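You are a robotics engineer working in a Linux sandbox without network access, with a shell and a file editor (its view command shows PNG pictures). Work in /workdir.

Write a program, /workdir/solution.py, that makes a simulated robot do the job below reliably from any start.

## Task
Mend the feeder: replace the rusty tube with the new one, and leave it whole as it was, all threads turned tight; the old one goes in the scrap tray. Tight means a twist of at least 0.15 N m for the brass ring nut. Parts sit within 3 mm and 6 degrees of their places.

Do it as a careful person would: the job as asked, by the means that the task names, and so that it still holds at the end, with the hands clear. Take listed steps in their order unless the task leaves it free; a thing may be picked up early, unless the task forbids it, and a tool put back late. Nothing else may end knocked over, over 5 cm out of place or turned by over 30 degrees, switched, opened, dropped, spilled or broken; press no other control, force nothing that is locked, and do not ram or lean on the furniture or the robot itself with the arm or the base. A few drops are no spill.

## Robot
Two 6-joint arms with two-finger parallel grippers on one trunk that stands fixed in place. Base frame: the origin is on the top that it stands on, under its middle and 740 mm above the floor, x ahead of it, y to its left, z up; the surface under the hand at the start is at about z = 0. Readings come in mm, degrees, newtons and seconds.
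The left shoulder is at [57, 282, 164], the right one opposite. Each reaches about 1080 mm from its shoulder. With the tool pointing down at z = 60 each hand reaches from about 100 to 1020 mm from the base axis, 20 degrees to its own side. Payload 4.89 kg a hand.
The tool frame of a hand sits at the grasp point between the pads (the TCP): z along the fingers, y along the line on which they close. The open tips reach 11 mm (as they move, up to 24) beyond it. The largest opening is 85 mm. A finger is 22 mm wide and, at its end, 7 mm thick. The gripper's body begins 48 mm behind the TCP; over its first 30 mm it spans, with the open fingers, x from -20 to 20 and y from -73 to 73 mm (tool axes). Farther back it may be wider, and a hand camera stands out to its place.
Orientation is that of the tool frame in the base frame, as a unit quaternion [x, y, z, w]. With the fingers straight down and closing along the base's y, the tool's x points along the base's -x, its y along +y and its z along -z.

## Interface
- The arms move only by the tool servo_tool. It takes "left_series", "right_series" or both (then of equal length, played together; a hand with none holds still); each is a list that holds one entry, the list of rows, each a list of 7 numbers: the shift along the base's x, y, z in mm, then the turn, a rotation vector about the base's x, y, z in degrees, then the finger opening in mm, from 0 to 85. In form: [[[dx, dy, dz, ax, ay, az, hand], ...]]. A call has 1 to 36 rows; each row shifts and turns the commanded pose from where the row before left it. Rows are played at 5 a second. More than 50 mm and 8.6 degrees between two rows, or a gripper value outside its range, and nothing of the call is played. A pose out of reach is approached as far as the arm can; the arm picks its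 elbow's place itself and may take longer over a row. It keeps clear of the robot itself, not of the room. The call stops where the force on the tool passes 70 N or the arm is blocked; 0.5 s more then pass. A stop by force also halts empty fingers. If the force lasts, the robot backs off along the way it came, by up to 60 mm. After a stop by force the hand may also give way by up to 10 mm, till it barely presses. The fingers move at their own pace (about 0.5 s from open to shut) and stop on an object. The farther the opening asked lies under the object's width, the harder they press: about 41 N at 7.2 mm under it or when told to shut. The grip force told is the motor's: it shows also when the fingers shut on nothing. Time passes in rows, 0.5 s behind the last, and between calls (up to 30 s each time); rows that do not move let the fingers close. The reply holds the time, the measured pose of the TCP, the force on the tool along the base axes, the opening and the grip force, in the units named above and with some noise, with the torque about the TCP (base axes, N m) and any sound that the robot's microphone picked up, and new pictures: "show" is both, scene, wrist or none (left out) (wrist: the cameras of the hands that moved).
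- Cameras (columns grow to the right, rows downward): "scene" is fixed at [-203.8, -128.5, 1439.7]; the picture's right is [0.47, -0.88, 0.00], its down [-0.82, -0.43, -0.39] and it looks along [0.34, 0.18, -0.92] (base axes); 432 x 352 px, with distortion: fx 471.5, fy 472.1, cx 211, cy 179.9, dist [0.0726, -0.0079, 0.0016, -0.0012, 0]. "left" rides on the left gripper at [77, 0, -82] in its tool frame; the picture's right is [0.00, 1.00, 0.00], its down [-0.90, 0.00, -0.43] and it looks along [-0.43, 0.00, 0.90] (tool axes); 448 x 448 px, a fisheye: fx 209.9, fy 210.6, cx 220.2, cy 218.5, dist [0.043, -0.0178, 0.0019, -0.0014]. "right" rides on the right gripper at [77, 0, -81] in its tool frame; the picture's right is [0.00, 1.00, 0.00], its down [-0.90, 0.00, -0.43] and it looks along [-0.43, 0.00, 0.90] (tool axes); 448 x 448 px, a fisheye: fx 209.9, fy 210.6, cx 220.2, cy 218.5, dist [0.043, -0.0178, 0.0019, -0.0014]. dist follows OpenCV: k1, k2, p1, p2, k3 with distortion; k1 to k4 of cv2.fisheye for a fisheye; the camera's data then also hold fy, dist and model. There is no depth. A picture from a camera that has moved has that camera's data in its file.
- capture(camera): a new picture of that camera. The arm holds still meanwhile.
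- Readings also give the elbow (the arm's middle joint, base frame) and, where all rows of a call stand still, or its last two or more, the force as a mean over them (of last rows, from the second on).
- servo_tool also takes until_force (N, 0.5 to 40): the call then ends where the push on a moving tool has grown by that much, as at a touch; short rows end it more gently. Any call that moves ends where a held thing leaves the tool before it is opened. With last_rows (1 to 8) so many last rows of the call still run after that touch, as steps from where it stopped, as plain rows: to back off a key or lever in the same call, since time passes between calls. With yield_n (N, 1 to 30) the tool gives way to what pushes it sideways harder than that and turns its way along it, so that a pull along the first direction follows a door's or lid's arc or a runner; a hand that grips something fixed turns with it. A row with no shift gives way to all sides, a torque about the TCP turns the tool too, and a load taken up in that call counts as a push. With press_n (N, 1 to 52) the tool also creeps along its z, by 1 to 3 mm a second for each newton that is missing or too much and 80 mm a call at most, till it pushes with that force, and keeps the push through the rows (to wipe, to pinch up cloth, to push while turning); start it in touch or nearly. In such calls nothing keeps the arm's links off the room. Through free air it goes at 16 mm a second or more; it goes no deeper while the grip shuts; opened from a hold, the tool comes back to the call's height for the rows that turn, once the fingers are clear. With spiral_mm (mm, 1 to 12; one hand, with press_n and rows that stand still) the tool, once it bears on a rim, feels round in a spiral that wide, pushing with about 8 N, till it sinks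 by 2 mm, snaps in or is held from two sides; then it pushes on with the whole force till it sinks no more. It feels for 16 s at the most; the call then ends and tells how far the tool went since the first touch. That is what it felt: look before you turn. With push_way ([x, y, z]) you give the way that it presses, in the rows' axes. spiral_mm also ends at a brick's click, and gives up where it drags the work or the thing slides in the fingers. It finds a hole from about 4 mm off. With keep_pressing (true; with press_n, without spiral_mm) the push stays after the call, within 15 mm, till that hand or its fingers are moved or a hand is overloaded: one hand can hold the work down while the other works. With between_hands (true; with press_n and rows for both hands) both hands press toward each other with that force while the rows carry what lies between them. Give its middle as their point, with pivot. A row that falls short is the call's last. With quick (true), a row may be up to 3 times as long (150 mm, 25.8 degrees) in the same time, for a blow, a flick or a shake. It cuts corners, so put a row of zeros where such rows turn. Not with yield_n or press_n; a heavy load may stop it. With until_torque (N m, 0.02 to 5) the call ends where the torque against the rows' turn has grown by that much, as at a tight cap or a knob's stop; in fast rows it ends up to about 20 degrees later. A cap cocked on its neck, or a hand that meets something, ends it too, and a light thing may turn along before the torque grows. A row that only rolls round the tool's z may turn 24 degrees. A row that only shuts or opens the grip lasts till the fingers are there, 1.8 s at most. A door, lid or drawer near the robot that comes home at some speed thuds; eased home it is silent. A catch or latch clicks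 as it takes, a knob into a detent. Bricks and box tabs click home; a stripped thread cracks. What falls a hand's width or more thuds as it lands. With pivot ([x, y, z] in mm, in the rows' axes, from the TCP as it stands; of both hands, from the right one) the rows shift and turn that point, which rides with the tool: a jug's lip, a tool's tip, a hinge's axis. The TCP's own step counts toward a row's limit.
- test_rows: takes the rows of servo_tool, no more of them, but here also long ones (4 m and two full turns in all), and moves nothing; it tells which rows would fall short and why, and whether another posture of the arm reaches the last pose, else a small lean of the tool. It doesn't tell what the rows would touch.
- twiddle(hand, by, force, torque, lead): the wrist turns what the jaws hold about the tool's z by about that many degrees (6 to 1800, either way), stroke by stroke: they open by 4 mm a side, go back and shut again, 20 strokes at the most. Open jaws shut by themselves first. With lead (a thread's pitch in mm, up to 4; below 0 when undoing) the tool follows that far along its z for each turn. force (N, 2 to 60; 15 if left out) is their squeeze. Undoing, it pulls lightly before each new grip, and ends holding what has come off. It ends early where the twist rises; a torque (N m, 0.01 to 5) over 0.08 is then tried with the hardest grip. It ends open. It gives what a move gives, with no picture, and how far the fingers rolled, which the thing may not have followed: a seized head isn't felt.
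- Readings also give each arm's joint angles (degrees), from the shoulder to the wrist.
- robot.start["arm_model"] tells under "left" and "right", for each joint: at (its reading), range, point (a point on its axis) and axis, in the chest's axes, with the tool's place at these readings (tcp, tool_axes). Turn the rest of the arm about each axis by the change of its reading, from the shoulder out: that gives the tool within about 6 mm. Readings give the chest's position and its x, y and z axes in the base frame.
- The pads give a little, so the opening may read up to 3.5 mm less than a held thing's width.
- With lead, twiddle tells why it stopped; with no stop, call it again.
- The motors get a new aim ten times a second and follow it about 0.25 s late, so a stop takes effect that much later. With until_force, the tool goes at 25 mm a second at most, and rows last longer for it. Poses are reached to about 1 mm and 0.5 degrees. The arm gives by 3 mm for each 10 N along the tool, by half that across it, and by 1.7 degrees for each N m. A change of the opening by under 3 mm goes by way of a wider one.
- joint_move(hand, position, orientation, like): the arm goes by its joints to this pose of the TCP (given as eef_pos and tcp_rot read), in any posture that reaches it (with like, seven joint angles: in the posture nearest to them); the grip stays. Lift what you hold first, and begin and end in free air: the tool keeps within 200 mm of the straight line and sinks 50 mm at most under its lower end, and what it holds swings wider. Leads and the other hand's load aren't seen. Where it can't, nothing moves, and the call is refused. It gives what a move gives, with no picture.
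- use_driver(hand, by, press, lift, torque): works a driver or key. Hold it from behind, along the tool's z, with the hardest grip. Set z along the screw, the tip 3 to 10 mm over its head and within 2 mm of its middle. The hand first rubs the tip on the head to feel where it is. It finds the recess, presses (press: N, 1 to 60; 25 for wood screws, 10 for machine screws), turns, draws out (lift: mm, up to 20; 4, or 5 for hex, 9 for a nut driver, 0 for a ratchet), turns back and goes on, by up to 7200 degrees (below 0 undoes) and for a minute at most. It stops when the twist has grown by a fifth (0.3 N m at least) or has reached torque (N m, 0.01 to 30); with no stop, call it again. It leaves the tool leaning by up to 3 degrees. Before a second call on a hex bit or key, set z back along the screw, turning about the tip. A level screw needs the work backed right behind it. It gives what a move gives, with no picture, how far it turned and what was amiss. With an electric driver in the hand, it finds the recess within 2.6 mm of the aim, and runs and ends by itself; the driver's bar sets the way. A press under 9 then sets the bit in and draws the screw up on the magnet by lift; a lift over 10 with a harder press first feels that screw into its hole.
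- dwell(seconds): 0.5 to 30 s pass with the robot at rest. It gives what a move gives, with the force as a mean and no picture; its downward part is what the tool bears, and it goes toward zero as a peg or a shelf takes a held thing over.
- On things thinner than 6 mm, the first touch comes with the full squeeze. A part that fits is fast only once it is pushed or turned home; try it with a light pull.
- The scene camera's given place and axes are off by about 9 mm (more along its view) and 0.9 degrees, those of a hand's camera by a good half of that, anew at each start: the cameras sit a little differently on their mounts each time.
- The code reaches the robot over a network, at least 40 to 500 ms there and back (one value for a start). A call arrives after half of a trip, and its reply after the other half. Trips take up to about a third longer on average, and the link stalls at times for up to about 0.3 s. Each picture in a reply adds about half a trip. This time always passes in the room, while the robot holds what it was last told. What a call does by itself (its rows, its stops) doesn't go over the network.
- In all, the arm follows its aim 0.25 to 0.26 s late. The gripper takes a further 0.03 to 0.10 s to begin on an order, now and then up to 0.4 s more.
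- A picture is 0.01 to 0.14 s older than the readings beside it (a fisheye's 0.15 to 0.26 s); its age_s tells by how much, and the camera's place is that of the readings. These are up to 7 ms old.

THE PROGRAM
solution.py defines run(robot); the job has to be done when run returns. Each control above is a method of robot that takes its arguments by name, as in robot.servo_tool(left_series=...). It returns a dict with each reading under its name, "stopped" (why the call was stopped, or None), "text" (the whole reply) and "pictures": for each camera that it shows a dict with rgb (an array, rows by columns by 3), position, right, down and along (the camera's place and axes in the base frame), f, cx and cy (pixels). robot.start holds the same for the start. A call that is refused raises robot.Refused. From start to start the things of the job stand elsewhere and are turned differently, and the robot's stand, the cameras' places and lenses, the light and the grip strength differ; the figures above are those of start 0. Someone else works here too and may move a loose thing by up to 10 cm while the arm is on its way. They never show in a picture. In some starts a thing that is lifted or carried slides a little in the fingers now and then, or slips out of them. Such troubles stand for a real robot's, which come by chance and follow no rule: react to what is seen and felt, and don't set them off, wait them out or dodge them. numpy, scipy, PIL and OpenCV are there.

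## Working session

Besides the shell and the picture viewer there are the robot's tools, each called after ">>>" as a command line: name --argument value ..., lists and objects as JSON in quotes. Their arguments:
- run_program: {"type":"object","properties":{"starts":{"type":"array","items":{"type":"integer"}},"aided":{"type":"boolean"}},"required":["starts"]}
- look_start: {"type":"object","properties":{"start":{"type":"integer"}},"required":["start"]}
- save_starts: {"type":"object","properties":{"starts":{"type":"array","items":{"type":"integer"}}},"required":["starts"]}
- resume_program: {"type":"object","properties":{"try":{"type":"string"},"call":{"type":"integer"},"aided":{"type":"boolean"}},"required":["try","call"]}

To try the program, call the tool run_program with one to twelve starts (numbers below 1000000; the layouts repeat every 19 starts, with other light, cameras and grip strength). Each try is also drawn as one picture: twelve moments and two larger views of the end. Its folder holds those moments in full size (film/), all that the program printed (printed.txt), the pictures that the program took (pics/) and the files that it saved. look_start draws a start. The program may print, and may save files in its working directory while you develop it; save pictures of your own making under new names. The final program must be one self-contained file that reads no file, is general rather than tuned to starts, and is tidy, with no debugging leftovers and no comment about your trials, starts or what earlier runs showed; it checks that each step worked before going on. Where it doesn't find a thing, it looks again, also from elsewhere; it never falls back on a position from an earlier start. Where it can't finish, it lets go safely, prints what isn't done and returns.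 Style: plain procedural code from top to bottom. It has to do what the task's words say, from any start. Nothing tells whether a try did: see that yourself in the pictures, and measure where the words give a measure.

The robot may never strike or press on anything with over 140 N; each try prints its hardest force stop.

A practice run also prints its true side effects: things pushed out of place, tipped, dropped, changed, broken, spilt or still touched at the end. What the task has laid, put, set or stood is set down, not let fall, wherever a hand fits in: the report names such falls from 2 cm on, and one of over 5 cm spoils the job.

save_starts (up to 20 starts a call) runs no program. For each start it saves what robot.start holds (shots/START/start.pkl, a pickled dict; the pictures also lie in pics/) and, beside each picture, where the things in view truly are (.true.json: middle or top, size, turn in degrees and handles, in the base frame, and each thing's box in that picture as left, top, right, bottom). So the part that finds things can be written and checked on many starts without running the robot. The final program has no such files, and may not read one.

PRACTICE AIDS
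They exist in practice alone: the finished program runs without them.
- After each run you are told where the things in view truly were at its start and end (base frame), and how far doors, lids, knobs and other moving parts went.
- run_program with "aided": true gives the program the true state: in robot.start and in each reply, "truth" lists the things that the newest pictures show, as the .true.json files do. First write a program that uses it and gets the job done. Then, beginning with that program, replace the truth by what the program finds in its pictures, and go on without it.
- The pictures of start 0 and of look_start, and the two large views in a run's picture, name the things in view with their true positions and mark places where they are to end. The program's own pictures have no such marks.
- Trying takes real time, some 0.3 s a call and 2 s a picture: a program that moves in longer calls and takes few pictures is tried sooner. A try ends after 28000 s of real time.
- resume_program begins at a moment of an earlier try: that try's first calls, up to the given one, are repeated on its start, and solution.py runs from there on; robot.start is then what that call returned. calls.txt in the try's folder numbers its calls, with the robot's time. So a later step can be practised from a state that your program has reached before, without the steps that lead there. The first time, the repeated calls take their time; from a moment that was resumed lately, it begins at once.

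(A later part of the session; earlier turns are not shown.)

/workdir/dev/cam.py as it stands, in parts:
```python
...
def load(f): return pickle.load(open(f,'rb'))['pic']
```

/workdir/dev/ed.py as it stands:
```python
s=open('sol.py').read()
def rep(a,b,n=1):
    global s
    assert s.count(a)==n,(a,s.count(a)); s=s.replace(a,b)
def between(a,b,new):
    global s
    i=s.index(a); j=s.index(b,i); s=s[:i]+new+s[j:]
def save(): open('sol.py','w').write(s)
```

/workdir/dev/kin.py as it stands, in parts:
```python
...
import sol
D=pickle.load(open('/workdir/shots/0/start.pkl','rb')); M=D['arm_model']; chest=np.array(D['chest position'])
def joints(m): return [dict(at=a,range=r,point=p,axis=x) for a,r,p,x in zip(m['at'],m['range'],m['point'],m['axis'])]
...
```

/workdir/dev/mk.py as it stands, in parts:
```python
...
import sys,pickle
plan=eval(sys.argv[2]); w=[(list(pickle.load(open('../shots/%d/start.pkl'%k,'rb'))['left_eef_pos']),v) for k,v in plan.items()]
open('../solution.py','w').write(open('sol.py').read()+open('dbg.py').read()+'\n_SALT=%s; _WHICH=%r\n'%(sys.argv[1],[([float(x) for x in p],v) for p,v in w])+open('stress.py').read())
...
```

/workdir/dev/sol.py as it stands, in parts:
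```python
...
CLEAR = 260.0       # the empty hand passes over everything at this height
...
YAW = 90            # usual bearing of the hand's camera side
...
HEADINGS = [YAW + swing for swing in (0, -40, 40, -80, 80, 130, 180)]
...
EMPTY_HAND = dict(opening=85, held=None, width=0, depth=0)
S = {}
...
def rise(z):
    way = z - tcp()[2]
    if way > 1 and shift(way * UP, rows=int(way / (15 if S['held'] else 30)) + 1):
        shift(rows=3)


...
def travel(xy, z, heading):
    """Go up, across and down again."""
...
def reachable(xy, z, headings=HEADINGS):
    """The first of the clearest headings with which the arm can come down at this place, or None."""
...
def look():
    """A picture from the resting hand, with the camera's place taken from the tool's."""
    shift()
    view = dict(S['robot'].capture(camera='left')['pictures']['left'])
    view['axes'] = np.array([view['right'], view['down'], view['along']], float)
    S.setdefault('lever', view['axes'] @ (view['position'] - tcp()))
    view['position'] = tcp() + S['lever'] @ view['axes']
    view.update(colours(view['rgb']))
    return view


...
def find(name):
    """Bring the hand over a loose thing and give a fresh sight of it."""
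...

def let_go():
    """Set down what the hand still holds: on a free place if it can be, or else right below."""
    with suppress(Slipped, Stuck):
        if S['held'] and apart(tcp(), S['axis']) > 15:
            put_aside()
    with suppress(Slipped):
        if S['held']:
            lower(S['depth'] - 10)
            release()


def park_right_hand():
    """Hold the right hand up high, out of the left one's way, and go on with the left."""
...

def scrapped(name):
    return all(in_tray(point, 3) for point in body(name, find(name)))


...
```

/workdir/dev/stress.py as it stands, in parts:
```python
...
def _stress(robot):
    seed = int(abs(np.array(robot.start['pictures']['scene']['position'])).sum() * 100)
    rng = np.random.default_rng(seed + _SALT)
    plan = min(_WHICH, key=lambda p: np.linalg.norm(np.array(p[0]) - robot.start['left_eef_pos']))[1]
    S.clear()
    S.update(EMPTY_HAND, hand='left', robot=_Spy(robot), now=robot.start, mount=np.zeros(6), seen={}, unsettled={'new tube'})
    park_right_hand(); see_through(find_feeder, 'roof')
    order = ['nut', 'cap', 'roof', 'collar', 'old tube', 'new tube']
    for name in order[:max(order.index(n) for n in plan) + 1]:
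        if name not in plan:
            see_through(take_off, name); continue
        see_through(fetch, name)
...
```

>>> run_program --starts '[200,201,202,203,204,205,206,207,208,209,210,211]' --aided true

```text
start 200: the program ran to its end; ended at 768 s after 571 calls; force stops 0; side effects: none; picture: runs/026_start200/film.png
truly, at the start (base frame, mm): new tube middle [229.0, 226.0, 69.0], turned 142.0 degrees; feeder roof middle [225.0, 20.0, 155.0], turned -90.0 degrees; red rain cap middle [225.0, 20.0, 178.0], turned -90.0 degrees; brass ring nut middle [225.0, 20.0, 206.0], turned -90.0 degrees; rusty tube middle [225.0, 20.0, 81.0], turned -90.0 degrees; scrap tray top [225.0, -158.0, 16.0], turned -90.0 degrees; leaflet middle [592.0, 426.0, 145.0], turned -90.0 degrees; nut feeder job board middle [421.0, 200.0, 11.0], turned -90.0 degrees; feeder foot middle [225.0, 20.0, 103.0], turned -90.0 degrees; scrap tray middle [225.0, -158.0, 27.0], turned -90.0 degrees
truly, at the end (base frame, mm): new tube middle [224.0, 21.0, 81.0], turned 142.0 degrees; feeder roof middle [224.0, 20.0, 155.0], turned -91.0 degrees; red rain cap middle [224.0, 20.0, 178.0], turned -91.0 degrees; brass ring nut middle [225.0, 20.0, 206.0], turned 30.0 degrees; rusty tube middle [223.0, -157.0, 73.0], turned -90.0 degrees; scrap tray top [225.0, -158.0, 16.0], turned -90.0 degrees; feeder foot middle [225.0, 20.0, 103.0], turned -91.0 degrees; scrap tray middle [225.0, -158.0, 27.0], turned -90.0 degrees
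The feeder is mended.
t 767.9

start 201: the program ran to its end; ended at 1079 s after 774 calls; force stops 0; side effects: none; picture: runs/026_start201/film.png
truly, at the start (base frame, mm): new tube middle [124.0, 84.0, 27.0], turned -93.0 degrees; feeder roof middle [275.0, -130.0, 155.0], turned -90.0 degrees; red rain cap middle [275.0, -130.0, 178.0], turned -90.0 degrees; brass ring nut middle [275.0, -130.0, 206.0], turned -90.0 degrees; rusty tube middle [275.0, -130.0, 81.0], turned -90.0 degrees; scrap tray top [275.0, -308.0, 16.0], turned -90.0 degrees; nut feeder job board middle [471.0, 50.0, 11.0], turned -90.0 degrees; feeder foot middle [275.0, -130.0, 103.0], turned -90.0 degrees
truly, at the end (base frame, mm): new tube middle [274.0, -130.0, 81.0], turned -90.0 degrees; feeder roof middle [274.0, -130.0, 155.0], turned 131.0 degrees; red rain cap middle [274.0, -130.0, 178.0], turned -90.0 degrees; brass ring nut middle [275.0, -130.0, 206.0], turned 20.0 degrees; rusty tube middle [275.0, -305.0, 73.0], turned -90.0 degrees; scrap tray top [275.0, -308.0, 16.0], turned -90.0 degrees; feeder foot middle [275.0, -130.0, 103.0], turned -91.0 degrees; scrap tray middle [275.0, -308.0, 27.0], turned -90.0 degrees
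!! 596.5 roof 9 (left hand): the held thing left the tool;  ['heard: thud']
The feeder is mended.
t 1078.7

start 202: the program ran to its end; ended at 707 s after 518 calls; force stops 0; side effects: none; picture: runs/026_start202/film.png
truly, at the start (base frame, mm): new tube middle [276.0, 255.0, 69.0], turned -141.0 degrees; feeder roof middle [225.0, 20.0, 155.0], turned -90.0 degrees; red rain cap middle [225.0, 20.0, 178.0], turned -90.0 degrees; brass ring nut middle [225.0, 20.0, 206.0], turned -90.0 degrees; rusty tube middle [225.0, 20.0, 81.0], turned -90.0 degrees; scrap tray top [225.0, -158.0, 16.0], turned -90.0 degrees; leaflet middle [592.0, 426.0, 145.0], turned -90.0 degrees; nut feeder job board middle [421.0, 200.0, 11.0], turned -90.0 degrees
truly, at the end (base frame, mm): new tube middle [224.0, 20.0, 81.0], turned -142.0 degrees; feeder roof middle [225.0, 21.0, 155.0], turned -91.0 degrees; red rain cap middle [224.0, 20.0, 178.0], turned -91.0 degrees; brass ring nut middle [225.0, 20.0, 206.0], turned -153.0 degrees; rusty tube middle [225.0, -157.0, 73.0], turned -90.0 degrees; scrap tray top [225.0, -158.0, 16.0], turned -90.0 degrees; feeder foot middle [225.0, 20.0, 103.0], turned -91.0 degrees; scrap tray middle [225.0, -158.0, 27.0], turned -90.0 degrees
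The feeder is mended.
t 706.8

start 203: the program ran to its end; ended at 972 s after 624 calls; force stops 0; side effects: none; picture: runs/026_start203/film.png
truly, at the start (base frame, mm): new tube middle [262.0, 222.0, 69.0], turned 50.0 degrees; feeder roof middle [225.0, 20.0, 155.0], turned -90.0 degrees; red rain cap middle [225.0, 20.0, 178.0], turned -90.0 degrees; brass ring nut middle [225.0, 20.0, 206.0], turned -90.0 degrees; rusty tube middle [225.0, 20.0, 81.0], turned -90.0 degrees; scrap tray top [225.0, -158.0, 16.0], turned -90.0 degrees; leaflet middle [592.0, 426.0, 145.0], turned -90.0 degrees; nut feeder job board middle [421.0, 200.0, 11.0], turned -90.0 degrees
truly, at the end (base frame, mm): new tube middle [224.0, 20.0, 81.0], turned 50.0 degrees; feeder roof middle [225.0, 20.0, 155.0], turned -89.0 degrees; red rain cap middle [225.0, 20.0, 178.0], turned -91.0 degrees; brass ring nut middle [225.0, 20.0, 206.0], turned 34.0 degrees; rusty tube middle [223.0, -157.0, 73.0], turned -90.0 degrees; scrap tray top [225.0, -158.0, 16.0], turned -90.0 degrees; feeder foot middle [225.0, 20.0, 103.0], turned -91.0 degrees; scrap tray middle [225.0, -158.0, 27.0], turned -90.0 degrees
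!! 218.3 nut 21 (left hand): the held thing left the tool; ['heard: thud']
The feeder is mended.
t 971.5

start 204: the program ran to its end; ended at 925 s after 542 calls; force stops 0; side effects: none; picture: runs/026_start204/film.png
truly, at the start (base frame, mm): new tube middle [296.0, 137.0, 69.0], turned 76.0 degrees; feeder roof middle [225.0, 20.0, 155.0], turned -90.0 degrees; red rain cap middle [225.0, 20.0, 178.0], turned -90.0 degrees; brass ring nut middle [225.0, 20.0, 206.0], turned -90.0 degrees; rusty tube middle [225.0, 20.0, 81.0], turned -90.0 degrees; scrap tray top [225.0, -158.0, 16.0], turned -90.0 degrees; leaflet middle [592.0, 426.0, 145.0], turned -90.0 degrees; nut feeder job board middle [421.0, 200.0, 11.0], turned -90.0 degrees
truly, at the end (base frame, mm): feeder roof middle [224.0, 20.0, 155.0], turned -91.0 degrees; red rain cap middle [224.0, 20.0, 178.0], turned -96.0 degrees; brass ring nut middle [225.0, 20.0, 206.0], turned -156.0 degrees; rusty tube middle [224.0, -159.0, 73.0], turned -90.0 degrees; scrap tray top [225.0, -158.0, 16.0], turned -90.0 degrees; feeder foot middle [225.0, 20.0, 103.0], turned -91.0 degrees; scrap tray middle [225.0, -158.0, 27.0], turned -90.0 degrees
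The feeder is mended.
t 924.4

start 205: the program ran to its end; ended at 724 s after 546 calls; force stops 0; side effects: none; picture: runs/026_start205/film.png
truly, at the start (base frame, mm): new tube middle [160.0, 154.0, 69.0], turned 95.0 degrees; feeder roof middle [225.0, 20.0, 155.0], turned -90.0 degrees; red rain cap middle [225.0, 20.0, 178.0], turned -90.0 degrees; brass ring nut middle [225.0, 20.0, 206.0], turned -90.0 degrees; rusty tube middle [225.0, 20.0, 81.0], turned -90.0 degrees; scrap tray top [225.0, -158.0, 16.0], turned -90.0 degrees; leaflet middle [592.0, 426.0, 145.0], turned -90.0 degrees; nut feeder job board middle [421.0, 200.0, 11.0], turned -90.0 degrees
truly, at the end (base frame, mm): feeder roof middle [224.0, 20.0, 155.0], turned -91.0 degrees; red rain cap middle [224.0, 20.0, 178.0], turned -91.0 degrees; brass ring nut middle [225.0, 20.0, 206.0], turned 27.0 degrees; rusty tube middle [225.0, -158.0, 73.0], turned -90.0 degrees; scrap tray top [225.0, -158.0, 16.0], turned -90.0 degrees; feeder foot middle [225.0, 20.0, 103.0], turned -91.0 degrees; scrap tray middle [225.0, -158.0, 27.0], turned -90.0 degrees
The feeder is mended.
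t 724.0

start 206: the program ran to its end; ended at 806 s after 556 calls; force stops 0; side effects: none; picture: runs/026_start206/film.png
truly, at the start (base frame, mm): new tube middle [225.0, 244.0, 69.0], turned -17.0 degrees; feeder roof middle [225.0, 20.0, 155.0], turned -90.0 degrees; red rain cap middle [225.0, 20.0, 178.0], turned -90.0 degrees; brass ring nut middle [225.0, 20.0, 206.0], turned -90.0 degrees; rusty tube middle [225.0, 20.0, 81.0], turned -90.0 degrees; scrap tray top [225.0, -158.0, 16.0], turned -90.0 degrees; leaflet middle [592.0, 426.0, 145.0], turned -90.0 degrees; nut feeder job board middle [421.0, 200.0, 11.0], turned -90.0 degrees
truly, at the end (base frame, mm): new tube middle [226.0, 21.0, 81.0], turned -17.0 degrees; feeder roof middle [226.0, 20.0, 155.0], turned -91.0 degrees; red rain cap middle [226.0, 20.0, 178.0], turned -91.0 degrees; brass ring nut middle [225.0, 20.0, 206.0], turned 27.0 degrees; rusty tube middle [225.0, -158.0, 73.0], turned -90.0 degrees; scrap tray top [225.0, -158.0, 16.0], turned -90.0 degrees; feeder foot middle [225.0, 20.0, 103.0], turned -90.0 degrees; scrap tray middle [225.0, -158.0, 27.0], turned -90.0 degrees
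The feeder is mended.
t 806.3

start 207: the program ran to its end; ended at 778 s after 542 calls; force stops 0; side effects: none; picture: runs/026_start207/film.png
truly, at the start (base frame, mm): new tube middle [282.0, 166.0, 69.0], turned 174.0 degrees; feeder roof middle [225.0, 20.0, 155.0], turned -90.0 degrees; red rain cap middle [225.0, 20.0, 178.0], turned -90.0 degrees; brass ring nut middle [225.0, 20.0, 206.0], turned -90.0 degrees; rusty tube middle [225.0, 20.0, 81.0], turned -90.0 degrees; scrap tray top [225.0, -158.0, 16.0], turned -90.0 degrees; leaflet middle [592.0, 426.0, 145.0], turned -90.0 degrees
truly, at the end (base frame, mm): feeder roof middle [225.0, 19.0, 155.0], turned -89.0 degrees; red rain cap middle [225.0, 19.0, 178.0], turned -90.0 degrees; brass ring nut middle [225.0, 20.0, 206.0], turned 30.0 degrees; rusty tube middle [227.0, -157.0, 73.0], turned -90.0 degrees; scrap tray top [225.0, -158.0, 16.0], turned -90.0 degrees; feeder foot middle [225.0, 20.0, 103.0], turned -91.0 degrees; scrap tray middle [225.0, -158.0, 27.0], turned -90.0 degrees
The feeder is mended.
t 778.4

start 208: the program ran to its end; ended at 749 s after 569 calls; force stops 0; side effects: none; picture: runs/026_start208/film.png
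truly, at the start (base frame, mm): new tube middle [247.0, 235.0, 69.0], turned -109.0 degrees; feeder roof middle [225.0, 20.0, 155.0], turned -90.0 degrees; red rain cap middle [225.0, 20.0, 178.0], turned -90.0 degrees; brass ring nut middle [225.0, 20.0, 206.0], turned -90.0 degrees; rusty tube middle [225.0, 20.0, 81.0], turned -90.0 degrees; scrap tray top [225.0, -158.0, 16.0], turned -90.0 degrees; leaflet middle [592.0, 426.0, 145.0], turned -90.0 degrees; nut feeder job board middle [421.0, 200.0, 11.0], turned -90.0 degrees
truly, at the end (base frame, mm): feeder roof middle [224.0, 20.0, 155.0], turned -54.0 degrees; red rain cap middle [224.0, 20.0, 178.0], turned -90.0 degrees; brass ring nut middle [225.0, 20.0, 206.0], turned -154.0 degrees; rusty tube middle [225.0, -157.0, 73.0], turned -90.0 degrees; scrap tray top [225.0, -158.0, 16.0], turned -90.0 degrees; feeder foot middle [225.0, 20.0, 103.0], turned -91.0 degrees; scrap tray middle [225.0, -158.0, 27.0], turned -90.0 degrees
!! 235.3 roof 9 (left hand): the held thing left the tool;  ['heard: thud']
The feeder is mended.
t 749.1

start 209: the program ran to its end; ended at 808 s after 628 calls; force stops 0; side effects: none; picture: runs/026_start209/film.png
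truly, at the start (base frame, mm): new tube middle [158.0, 192.0, 69.0], turned -54.0 degrees; feeder roof middle [225.0, 20.0, 155.0], turned -90.0 degrees; red rain cap middle [225.0, 20.0, 178.0], turned -90.0 degrees; brass ring nut middle [225.0, 20.0, 206.0], turned -90.0 degrees; rusty tube middle [225.0, 20.0, 81.0], turned -90.0 degrees; scrap tray top [225.0, -158.0, 16.0], turned -90.0 degrees; leaflet middle [592.0, 426.0, 145.0], turned -90.0 degrees; nut feeder job board middle [421.0, 200.0, 11.0], turned -90.0 degrees
truly, at the end (base frame, mm): feeder roof middle [224.0, 20.0, 155.0], turned -91.0 degrees; red rain cap middle [225.0, 20.0, 178.0], turned -92.0 degrees; brass ring nut middle [225.0, 20.0, 206.0], turned 22.0 degrees; rusty tube middle [225.0, -155.0, 73.0], turned -90.0 degrees; scrap tray top [225.0, -158.0, 16.0], turned -90.0 degrees; feeder foot middle [225.0, 20.0, 103.0], turned -90.0 degrees; scrap tray middle [225.0, -158.0, 27.0], turned -90.0 degrees
!! 538.0 cap 2 (left hand): the held thing left the tool;  []
The feeder is mended.
t 808.4

start 210: the program ran to its end; ended at 1061 s after 787 calls; force stops 0; side effects: none; picture: runs/026_start210/film.png
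truly, at the start (base frame, mm): new tube middle [156.0, 138.0, 69.0], turned -129.0 degrees; feeder roof middle [225.0, 20.0, 155.0], turned -90.0 degrees; red rain cap middle [225.0, 20.0, 178.0], turned -90.0 degrees; brass ring nut middle [225.0, 20.0, 206.0], turned -90.0 degrees; rusty tube middle [225.0, 20.0, 81.0], turned -90.0 degrees; scrap tray top [225.0, -158.0, 16.0], turned -90.0 degrees; leaflet middle [592.0, 426.0, 145.0], turned -90.0 degrees; nut feeder job board middle [421.0, 200.0, 11.0], turned -90.0 degrees
truly, at the end (base frame, mm): feeder roof middle [224.0, 20.0, 155.0], turned -89.0 degrees; red rain cap middle [224.0, 20.0, 178.0], turned -90.0 degrees; brass ring nut middle [225.0, 20.0, 206.0], turned -154.0 degrees; rusty tube middle [223.0, -156.0, 73.0], turned -90.0 degrees; scrap tray top [225.0, -158.0, 16.0], turned -90.0 degrees; feeder foot middle [225.0, 20.0, 103.0], turned -91.0 degrees; scrap tray middle [225.0, -158.0, 27.0], turned -90.0 degrees
!! 280.9 collar 9 (left hand): the held thing left the tool;  ['heard: thud']
!! 362.8 new tube 4 (left hand): the held thing left the tool;  []
The feeder is mended.
t 1061.2

start 211: the program ran to its end; ended at 782 s after 558 calls; force stops 0; side effects: none; picture: runs/026_start211/film.png
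truly, at the start (base frame, mm): new tube middle [207.0, 227.0, 69.0], turned 70.0 degrees; feeder roof middle [225.0, -30.0, 155.0], turned -90.0 degrees; red rain cap middle [225.0, -30.0, 178.0], turned -90.0 degrees; brass ring nut middle [225.0, -30.0, 206.0], turned -90.0 degrees; rusty tube middle [225.0, -30.0, 81.0], turned -90.0 degrees; scrap tray top [225.0, -208.0, 16.0], turned -90.0 degrees; nut feeder job board middle [421.0, 150.0, 11.0], turned -90.0 degrees
truly, at the end (base frame, mm): new tube middle [224.0, -30.0, 81.0], turned 68.0 degrees; feeder roof middle [225.0, -31.0, 155.0], turned -91.0 degrees; red rain cap middle [225.0, -31.0, 178.0], turned -91.0 degrees; brass ring nut middle [225.0, -30.0, 206.0], turned 29.0 degrees; rusty tube middle [224.0, -210.0, 73.0], turned -90.0 degrees; scrap tray top [225.0, -208.0, 16.0], turned -90.0 degrees; feeder foot middle [225.0, -30.0, 103.0], turned -91.0 degrees; scrap tray middle [225.0, -208.0, 27.0], turned -90.0 degrees
The feeder is mended.
t 782.1
```

View /workdir/runs/026_start210/film.png

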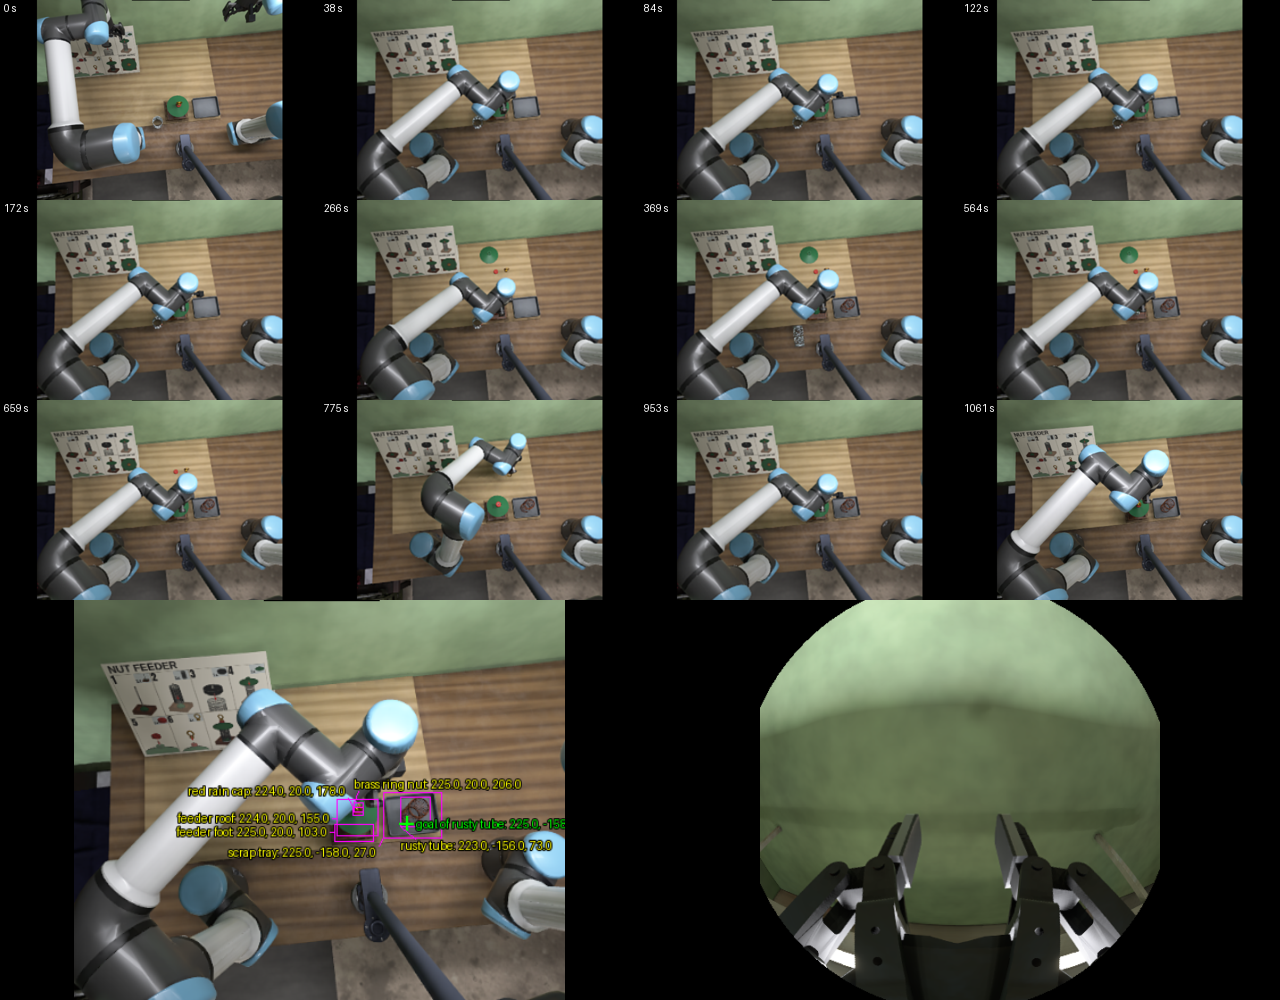

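```bash
cd /workdir/dev; cat > endchk.py <<'E'
import sys,glob,pickle
for d in sorted(glob.glob('../runs/'+sys.argv[1]+'_*')):
    last={}
    for f in sorted(glob.glob(d+'/v*.pkl')):
        for t in pickle.load(open(f,'rb')).get('truth') or []:
            if 'centre' in t: last[t['name']]=t
    print(d[8:],' | '.join('%s %s t%s'%(n.split()[-1] if 'tube' not in n else n[:3],[int(x) for x in last[n]['centre']],last[n].get('tilt')) for n in ('new tube','black collar','feeder roof','red rain cap','brass ring nut') if n in last))
E
python endchk.py 026; for d in ../runs/026_*; do echo $d $(grep "twist" $d/log.txt | tail -1 | awk '{print $6}') grasp_miss $(grep "grasp (" $d/log.txt | grep -c "> False") drawout $(grep -c draw_out $d/log.txt) standup $(grep -c stand_up $d/log.txt) rodfail $(grep "feel_for_rod" $d/log.txt | grep -c "> False") stepfalse $(grep -E "(take_off|scrap|put_on|screw_on) \(" $d/log.txt | grep -c "> False\|> None"); done
```

```text
026_start200 new [224, 21, 81] t0 | collar [224, 20, 141] t0 | roof [224, 20, 155] t0 | cap [224, 20, 178] t0 | nut [225, 20, 206] t0
026_start201 new [274, -130, 81] t0 | collar [275, -129, 141] t0 | roof [274, -130, 155] t0 | cap [274, -130, 178] t0 | nut [275, -130, 206] t0
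026_start202 new [224, 20, 81] t0 | collar [224, 21, 141] t0 | roof [225, 21, 155] t0 | cap [224, 20, 178] t0 | nut [225, 20, 206] t0
026_start203 new [224, 20, 81] t0 | collar [224, 20, 141] t0 | roof [225, 20, 155] t0 | cap [225, 20, 178] t0 | nut [225, 20, 206] t0
026_start204 new [224, 21, 81] t0 | collar [225, 21, 141] t0 | roof [224, 20, 155] t0 | cap [224, 20, 178] t0 | nut [225, 20, 206] t0
026_start205 new [224, 21, 81] t0 | collar [225, 20, 141] t0 | roof [224, 20, 155] t0 | cap [224, 20, 178] t0 | nut [225, 20, 206] t0
026_start206 new [226, 21, 81] t0 | collar [225, 21, 141] t0 | roof [226, 20, 155] t0 | cap [226, 20, 178] t0 | nut [225, 20, 206] t0
026_start207 new [224, 20, 81] t0 | collar [225, 19, 141] t0 | roof [225, 19, 155] t0 | cap [225, 19, 178] t0 | nut [225, 20, 206] t0
026_start208 new [225, 19, 81] t0 | collar [225, 20, 141] t0 | roof [224, 20, 155] t0 | cap [224, 20, 178] t0 | nut [225, 20, 206] t0
026_start209 new [225, 21, 81] t0 | collar [224, 21, 141] t0 | roof [224, 20, 155] t0 | cap [225, 20, 178] t0 | nut [225, 20, 206] t0
026_start210 new [224, 20, 81] t0 | collar [224, 21, 141] t0 | roof [224, 20, 155] t0 | cap [224, 20, 178] t0 | nut [225, 20, 206] t0
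026_start211 new [224, -30, 81] t0 | collar [225, -30, 141] t0 | roof [225, -31, 155] t0 | cap [225, -31, 178] t0 | nut [225, -30, 206] t0
../runs/026_start200 0.37 grasp_miss 0 drawout 0 standup 0 rodfail 0 stepfalse 0
../runs/026_start201 0.44 grasp_miss 2 drawout 1 standup 2 rodfail 0 stepfalse 0
../runs/026_start202 0.36 grasp_miss 0 drawout 0 standup 0 rodfail 0 stepfalse 0
../runs/026_start203 0.39 grasp_miss 1 drawout 0 standup 0 rodfail 0 stepfalse 0
../runs/026_start204 0.43 grasp_miss 1 drawout 0 standup 0 rodfail 0 stepfalse 0
../runs/026_start205 0.48 grasp_miss 0 drawout 0 standup 0 rodfail 0 stepfalse 0
../runs/026_start206 0.39 grasp_miss 0 drawout 0 standup 0 rodfail 0 stepfalse 0
../runs/026_start207 0.36 grasp_miss 0 drawout 0 standup 0 rodfail 0 stepfalse 0
../runs/026_start208 0.38 grasp_miss 0 drawout 0 standup 0 rodfail 0 stepfalse 0
../runs/026_start209 0.44 grasp_miss 0 drawout 0 standup 0 rodfail 0 stepfalse 0
../runs/026_start210 0.4 grasp_miss 1 drawout 0 standup 2 rodfail 0 stepfalse 0
../runs/026_start211 0.38 grasp_miss 0 drawout 0 standup 0 rodfail 0 stepfalse 0
```

```bash
cd /workdir/dev; for s in 201 203 204 210; do echo == $s; grep -E "grasp \(|draw_out|stand_up|find \(|look_closely|!!|close_on.*False" ../runs/026_start$s/log.txt | grep -B3 -A7 "grasp.*False" | sed 's/ F (.*g / g/' | cut -c1-190; done
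```

```text
== 201
 482 c342 find (collar) -> <0.88 (525.7 -80.3 12) h0 u1.0> | p (524.9 -80.2 259.5) y90 g80.9 l
 492 c348 look_closely (collar <0.88 (525.7 -80.3 12) h0 u1.0>) -> <0.88 (525.7 -80.3 12) h0 u1.0> | p (525.4 -80.7 87.4) y90 g80.9 l
 502 c357 close_on (collar 58 12) -> False | p (525.6 -79.8 37.3) y90 g81.8 l
 503 c358 grasp (collar <0.88 (525.7 -80.3 12) h0 u1.0>) -> False | p (523.8 -79.2 89.3) y90 g81.8 l
 510 c368 find (collar) -> <0.89 (567.6 -11.9 31) h0 u-1.0> | p (567.3 -10.5 260.4) y130 g81.8 l
 521 c374 look_closely (collar <0.89 (567.6 -11.9 31) h0 u-1.0>) -> <0.88 (566.9 -11.7 12) h0 u1.0> | p (566.3 -11.4 83.1) y130 g81.8 l
 533 c386 grasp (collar <0.88 (566.9 -11.7 12) h0 u1.0>) -> True | p (566.8 -11.9 37.6) y130 g56.7 l
 567 c415 find (roof) -> <0.94 (643.4 -128.3 12) h0 u1.0> | p (644.2 -130.3 259.4) y90 g82.2 l
 577 c421 look_closely (roof <0.94 (643.4 -128.3 12) h0 u1.0>) -> <0.96 (643.4 -128.5 12) h0 u1.0> | p (644.3 -128.1 111.9) y90 g49.0 l
 587 c431 grasp (roof <0.96 (643.4 -128.5 12) h0 u1.0>) -> True | p (642.8 -128.8 62.7) y90 g24.6 l
 594 c435   !! stopped in row 9 (left hand): the held thing left the tool; the commanded pose is now the measured one ['heard: thud'] | p (435.7 -126.7 259) y90 g24.6 l
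 619 c460 find (roof) -> <0.83 (395.1 -131.5 46) h0 u-1.0> | p (398 -131.6 260.1) y50 g48.8 l
 629 c466 look_closely (roof <0.83 (395.1 -131.5 46) h0 u-1.0>) -> <0.65 (393.2 -126.8 46) h0 u-1.0> | p (396.2 -130.6 101.3) y50 g48.8 l
 643 c480 grasp (roof <0.65 (393.2 -126.8 46) h0 u-1.0>) -> False | p (392.3 -126.6 102.3) y50 g33.6 l
 646 c484 find (roof) -> <0.92 (380.7 -130.9 46) h0 u-1.0> | p (394.4 -127.5 259.2) y50 g33.6 l
 673 c496 draw_out (roof <0.92 (380.7 -130.9 46) h0 u-1.0>) -> None | p (460.3 -130.5 260.2) y-0 g85.3 l
 681 c506 find (roof) -> <0.91 (378.5 -130 46) h0 u-1.0> | p (379.2 -130.5 260) y90 g85.3 l
 696 c514 look_closely (roof <0.91 (378.5 -130 46) h0 u-1.0>) -> <0.89 (378.6 -131.3 46) h0 u-1.0> | p (377.5 -130.2 102.5) y220 g49.5 l
 710 c529 grasp (roof <0.89 (378.6 -131.3 46) h0 u-1.0>) -> True | p (378.7 -131.5 52) y220 g25.6 l
 772 c559 stand_up (roof <0.89 (378.6 -131.3 46) h0 u-1.0>) -> None | p (436.4 369.4 400.1) y90 g48.7 l
 777 c564 find (roof) -> <0.94 (645.4 -130.4 12) h0 u1.0> | p (645.1 -130.4 259.9) y90 g48.7 l
== 203
 542 c353 find (roof) -> <0.95 (595.1 16 12) h0 u1.0> | p (595 21.1 259.1) y90 g81.8 l
 553 c359 look_closely (roof <0.95 (595.1 16 12) h0 u1.0>) -> <0.95 (595.1 16 12) h0 u1.0> | p (593.1 17 110.2) y90 g49.1 l
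 574 c376 close_on (roof 25 12) -> False | p (594.6 15.6 62.4) y90 g48.4 l
 575 c377 grasp (roof <0.95 (595.1 16 12) h0 u1.0>) -> False | p (594.3 14.4 112) y90 g48.4 l
 583 c386 find (roof) -> <0.95 (595.6 80.7 12) h0 u1.0> | p (594.7 79.9 260.4) y90 g48.4 l
 594 c392 look_closely (roof <0.95 (595.6 80.7 12) h0 u1.0>) -> <0.95 (595.8 80.7 12) h0 u1.0> | p (596.4 79.3 111.6) y90 g48.4 l
 615 c410 grasp (roof <0.95 (595.8 80.7 12) h0 u1.0>) -> True | p (595.8 80.6 61.6) y90 g24.6 l
 658 c441 find (cap) -> <0.72 (473.1 -74.9 12) h0 u1.0> | p (474.2 -74.9 260.3) y90 g49.2 l
 670 c447 look_closely (cap <0.72 (473.1 -74.9 12) h0 u1.0>) -> <0.80 (473.2 -74.6 12) h0 u1.0> | p (472.2 -74 87.7) y90 g50.5 l
 689 c462 grasp (cap <0.80 (473.2 -74.6 12) h0 u1.0>) -> True | p (473.4 -75.2 37.2) y90 g27.1 l
 745 c503 find (nut) -> <0.81 (337.3 18.1 12) h148 u1.0> | p (336.3 18.2 260.2) y220 g51.2 l
== 204
 461 c274 find (collar) -> <0.88 (474.3 68.2 12) h0 u1.0> | p (473.8 70.8 259.9) y90 g80.7 l
 473 c280 look_closely (collar <0.88 (474.3 68.2 12) h0 u1.0>) -> <0.88 (474 68.6 12) h0 u1.0> | p (474.5 67.5 89) y90 g80.7 l
 486 c289 close_on (collar 58 12) -> False | p (473.9 68.6 37.6) y90 g82.8 l
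 488 c290 grasp (collar <0.88 (474 68.6 12) h0 u1.0>) -> False | p (473.8 68.6 88.8) y90 g82.8 l
 497 c299 find (collar) -> <0.88 (505.9 125.3 31) h0 u-1.0> | p (503.9 126.9 259.7) y130 g82.8 l
 514 c307 look_closely (collar <0.88 (505.9 125.3 31) h0 u-1.0>) -> <0.88 (503.3 126.5 12) h0 u1.0> | p (506.3 124.6 83.3) y50 g82.8 l
 539 c318 grasp (collar <0.88 (503.3 126.5 12) h0 u1.0>) -> True | p (503.9 126.4 38.2) y130 g57.3 l
 577 c344 find (roof) -> <0.95 (595 18.3 12) h0 u1.0> | p (594 20.5 260.5) y90 g81.9 l
 589 c350 look_closely (roof <0.95 (595 18.3 12) h0 u1.0>) -> <0.97 (594.9 18.8 12) h0 u1.0> | p (595.9 19 111.6) y90 g48.5 l
 605 c362 grasp (roof <0.97 (594.9 18.8 12) h0 u1.0>) -> True | p (594.7 19.2 62.6) y90 g24.9 l
 640 c385 find (cap) -> <0.74 (474.9 -11.2 12) h0 u1.0> | p (474.2 -9.7 259.7) y90 g49.1 l
== 210
 584 c439 find (roof) -> <0.95 (595.2 18.6 12) h0 u1.0> | p (593.9 20.1 259.6) y90 g82.0 l
 593 c445 look_closely (roof <0.95 (595.2 18.6 12) h0 u1.0>) -> <0.96 (595.4 18.3 12) h0 u1.0> | p (595.1 20.2 113) y90 g48.8 l
 608 c461 close_on (roof 25 12) -> False | p (595.4 18.6 61.9) y90 g49.7 l
 609 c462 grasp (roof <0.96 (595.4 18.3 12) h0 u1.0>) -> False | p (594.5 18.7 112.2) y90 g49.7 l
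 616 c472 find (roof) -> <0.95 (544.9 54.1 12) h0 u1.0> | p (545.1 53 260.3) y90 g49.7 l
 625 c478 look_closely (roof <0.95 (544.9 54.1 12) h0 u1.0>) -> <0.96 (545 54.1 12) h0 u1.0> | p (545 54.2 113) y90 g49.7 l
 636 c489 grasp (roof <0.96 (545 54.1 12) h0 u1.0>) -> True | p (545 53.8 62) y90 g24.7 l
 664 c513 find (cap) -> <0.76 (473.6 -10.7 12) h0 u1.0> | p (473.6 -9.8 260.4) y90 g49.3 l
 675 c519 look_closely (cap <0.76 (473.6 -10.7 12) h0 u1.0>) -> <0.81 (473.6 -11.3 12) h0 u1.0> | p (473.1 -10.5 86.4) y90 g50.9 l
 686 c530 grasp (cap <0.81 (473.6 -11.3 12) h0 u1.0>) -> True | p (473.6 -11.4 36.4) y90 g26.9 l
 712 c555 find (nut) -> <0.70 (474.5 -76.3 12) h90 u1.0> | p (475.3 -74.9 259.9) y90 g50.6 l
```

```bash
cd /workdir/dev; python - <<'E'
from ed import *
rep('''def scrapped(name):
    return all(''','''def scrapped(name):
    find('tray')
    return all(''')
rep('''        let_go()
    rise(400)
''','''        let_go()
        rise(400)
''')
save()
import json,glob,pickle,collections
for k in range(19):
    t=json.load(open(glob.glob('../shots/%d/pics/*scene*.true.json'%k)[0]))
    t=t if isinstance(t,list) else t.get('things',t)
    st=pickle.load(open('../shots/%d/start.pkl'%k,'rb'))
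    print(k,[(x['name'],x.get('centre') or x.get('top')) for x in t if x['name'] in('feeder roof','new tube')],st['left_eef_pos'],st['chest position'],[round(v) for v in st['pictures']['scene']['position']])
E
cat sol.py > ../solution.py; cat >> ../solution.py <<'E'

def run(robot):
    S.clear()
    S.update(EMPTY_HAND, hand='left', robot=robot, now=robot.start, mount=np.zeros(6), seen={}, unsettled={'new tube'})
    park_right_hand()
    travel((400, 0), CLEAR, YAW)
    S['axis'] = np.array([2000., 2000.])
    for z in (140, 35):
        print('z', z, 'y from -500 to 500 by 50')
        for x in (125, 175, 225, 275, 325, 425, 525, 625, 725):
            print(x, ' '.join('%3s' % (reachable(np.array([x, y], float), z, HEADINGS),) for y in list(range(-500, -149, 50)) + [0, 100, 200, 300, 400, 500]).replace('None', '  -'))
E
```

```text
0 [('new tube', [158.0, 192.0, 69.0]), ('feeder roof', [225.0, 20.0, 155.0])] [489.1, 275.1, 406.4] [-0.0, -0.0, 163.9] [-204, -128, 1440]
1 [('new tube', [156.0, 138.0, 69.0]), ('feeder roof', [225.0, 20.0, 155.0])] [503.6, 247.6, 412.3] [-0.1, -0.2, 164.1] [-101, 96, 1149]
2 [('new tube', [207.0, 227.0, 69.0]), ('feeder roof', [225.0, -30.0, 155.0])] [520.6, 209.3, 417.9] [-0.1, -0.2, 164.2] [-25, -60, 1149]
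3 [('new tube', [272.0, 240.0, 69.0]), ('feeder roof', [225.0, 20.0, 155.0])] [513.6, 225.9, 387.9] [0.0, 0.1, 164.0] [-50, 329, 1121]
4 [('new tube', [171.0, 187.0, 69.0]), ('feeder roof', [225.0, -30.0, 155.0])] [459.6, 119.3, 386.4] [0.1, 0.0, 164.2] [-14, 257, 1188]
5 [('new tube', [242.0, 335.0, 69.0]), ('feeder roof', [225.0, 70.0, 155.0])] [432.6, 357.4, 435.8] [-0.0, -0.1, 164.2] [-6, 154, 1129]
6 [('new tube', [275.0, 209.0, 69.0]), ('feeder roof', [225.0, 20.0, 155.0])] [435.9, 188.0, 452.9] [-0.1, 0.0, 163.9] [18, 297, 1154]
7 [('new tube', [258.0, 159.0, 69.0]), ('feeder roof', [225.0, 20.0, 155.0])] [495.2, 263.9, 435.8] [0.0, -0.2, 164.1] [-110, 53, 1113]
8 [('new tube', [185.0, 227.0, 69.0]), ('feeder roof', [225.0, 70.0, 155.0])] [338.4, 332.9, 396.1] [0.0, -0.1, 164.0] [-11, 1028, 708]
9 [('new tube', [231.0, 111.0, 69.0]), ('feeder roof', [275.0, -130.0, 155.0])] [474.2, 24.4, 452.7] [0.1, 0.0, 163.9] [-52, -235, 1137]
10 [('new tube', [229.0, 226.0, 69.0]), ('feeder roof', [225.0, 20.0, 155.0])] [516.0, 220.7, 403.6] [0.0, -0.1, 164.0] [105, 956, 730]
11 [('new tube', [124.0, 84.0, 27.0]), ('feeder roof', [275.0, -130.0, 155.0])] [473.5, -33.5, 428.7] [-0.0, -0.1, 164.0] [-121, 61, 1146]
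12 [('new tube', [276.0, 255.0, 69.0]), ('feeder roof', [225.0, 20.0, 155.0])] [458.7, 323.4, 378.8] [-0.1, 0.1, 163.9] [-77, 93, 1114]
13 [('new tube', [262.0, 222.0, 69.0]), ('feeder roof', [225.0, 20.0, 155.0])] [481.7, 288.2, 409.9] [-0.0, -0.0, 163.9] [-90, 187, 1108]
14 [('new tube', [296.0, 137.0, 69.0]), ('feeder roof', [225.0, 20.0, 155.0])] [433.6, 193.3, 468.2] [-0.0, 0.1, 164.0] [-6, 100, 1145]
15 [('new tube', [160.0, 154.0, 69.0]), ('feeder roof', [225.0, 20.0, 155.0])] [499.4, 255.2, 402.8] [-0.1, -0.0, 164.0] [-12, -108, 1143]
16 [('new tube', [225.0, 244.0, 69.0]), ('feeder roof', [225.0, 20.0, 155.0])] [490.7, 271.8, 416.9] [0.1, -0.0, 164.1] [-38, -94, 1108]
17 [('new tube', [282.0, 166.0, 69.0]), ('feeder roof', [225.0, 20.0, 155.0])] [421.9, 217.7, 465.7] [-0.2, 0.1, 164.1] [41, 320, 1160]
18 [('new tube', [247.0, 235.0, 69.0]), ('feeder roof', [225.0, 20.0, 155.0])] [514.2, 224.9, 398.4] [0.2, -0.1, 164.0] [-104, 144, 1114]
```

>>> run_program --starts '[0]' --aided true

```text
start 0: the program ran to its end; ended at 163 s after 805 calls; force stops 0; side effects: none; picture: runs/027_start0/film.png
truly, at the start (base frame, mm): new tube middle [158.0, 192.0, 69.0], turned -54.0 degrees; feeder roof middle [225.0, 20.0, 155.0], turned -90.0 degrees; red rain cap middle [225.0, 20.0, 178.0], turned -90.0 degrees; brass ring nut middle [225.0, 20.0, 206.0], turned -90.0 degrees; rusty tube middle [225.0, 20.0, 81.0], turned -90.0 degrees; scrap tray top [225.0, -158.0, 16.0], turned -90.0 degrees; leaflet middle [592.0, 426.0, 145.0], turned -90.0 degrees; nut feeder job board middle [421.0, 200.0, 11.0], turned -90.0 degrees
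truly, at the end (base frame, mm): new tube middle [158.0, 192.0, 69.0], turned -54.0 degrees; feeder roof middle [225.0, 20.0, 155.0], turned -90.0 degrees; red rain cap middle [225.0, 20.0, 178.0], turned -90.0 degrees; brass ring nut middle [225.0, 20.0, 206.0], turned -90.0 degrees; rusty tube middle [225.0, 20.0, 81.0], turned -90.0 degrees; scrap tray top [225.0, -158.0, 16.0], turned -90.0 degrees; feeder foot middle [225.0, 20.0, 103.0], turned -90.0 degrees; nut feeder job board middle [421.0, 200.0, 11.0], turned -90.0 degrees; scrap tray middle [225.0, -158.0, 27.0], turned -90.0 degrees
z 140 y from -500 to 500 by 50
125   -   -   -   -  90  90  90  90  90  90  90   -   -   -
175   -   -  10  50  90  90  90  90  90  90  90   -   -   -
225   -   -  90  90  90  90  90  90  90  90  90  50   -   -
275   -   -  90  90  90  90  90  90  90  90  90  90  90  90
325   -   -   -  90  90  90  90  90  90  90  90  90  90  90
425   -   -   -  90  90  90  90  90  90  90  90  90  90  90
525   -   -   -   -  90  90  90  90  90  90  90  90  90  90
625   -   -   -   -   -   -  90  90  90  90  90  90  90  90
725   -   -   -   -   -   -   -   -  90  90  90  90  90  90
z 35 y from -500 to 500 by 50
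125   -   -   -   -   -  90  90  90  90  90   -   -   -   -
175   -   -   -  10  90  90  90  90  90  90  90   -   -   -
225   -   -  50  90  90  90  90  90  90  90  90   -   -   -
275   -   -  90  90  90  90  90  90  90  90  90  90   -   -
325   -   -   -  90  90  90  90  90  90  90  90  90  90  90
425   -   -   -  90  90  90  90  90  90  90  90  90  90  90
525   -   -   -   -  90  90  90  90  90  90  90  90  90  90
625   -   -   -   -   -   -  90  90  90  90  90  90  90  90
725   -   -   -   -   -   -   -   -  90  90  90  90  90  90
```

```bash
cd /workdir; cp dev/sol.py solution.py; cp dev/sol.py dev/sol_v5.py; python -m pyflakes solution.py 2>&1 | head; grep -n "open(\|truth\|pickle\|print(" solution.py
```

```text
python3.13: No module named pyflakes
1018:        print('The feeder is mended.')
1020:        print('Stopped: %s. Not done: %s.' % (reason, ', '.join(step[0] for step in steps)))
```

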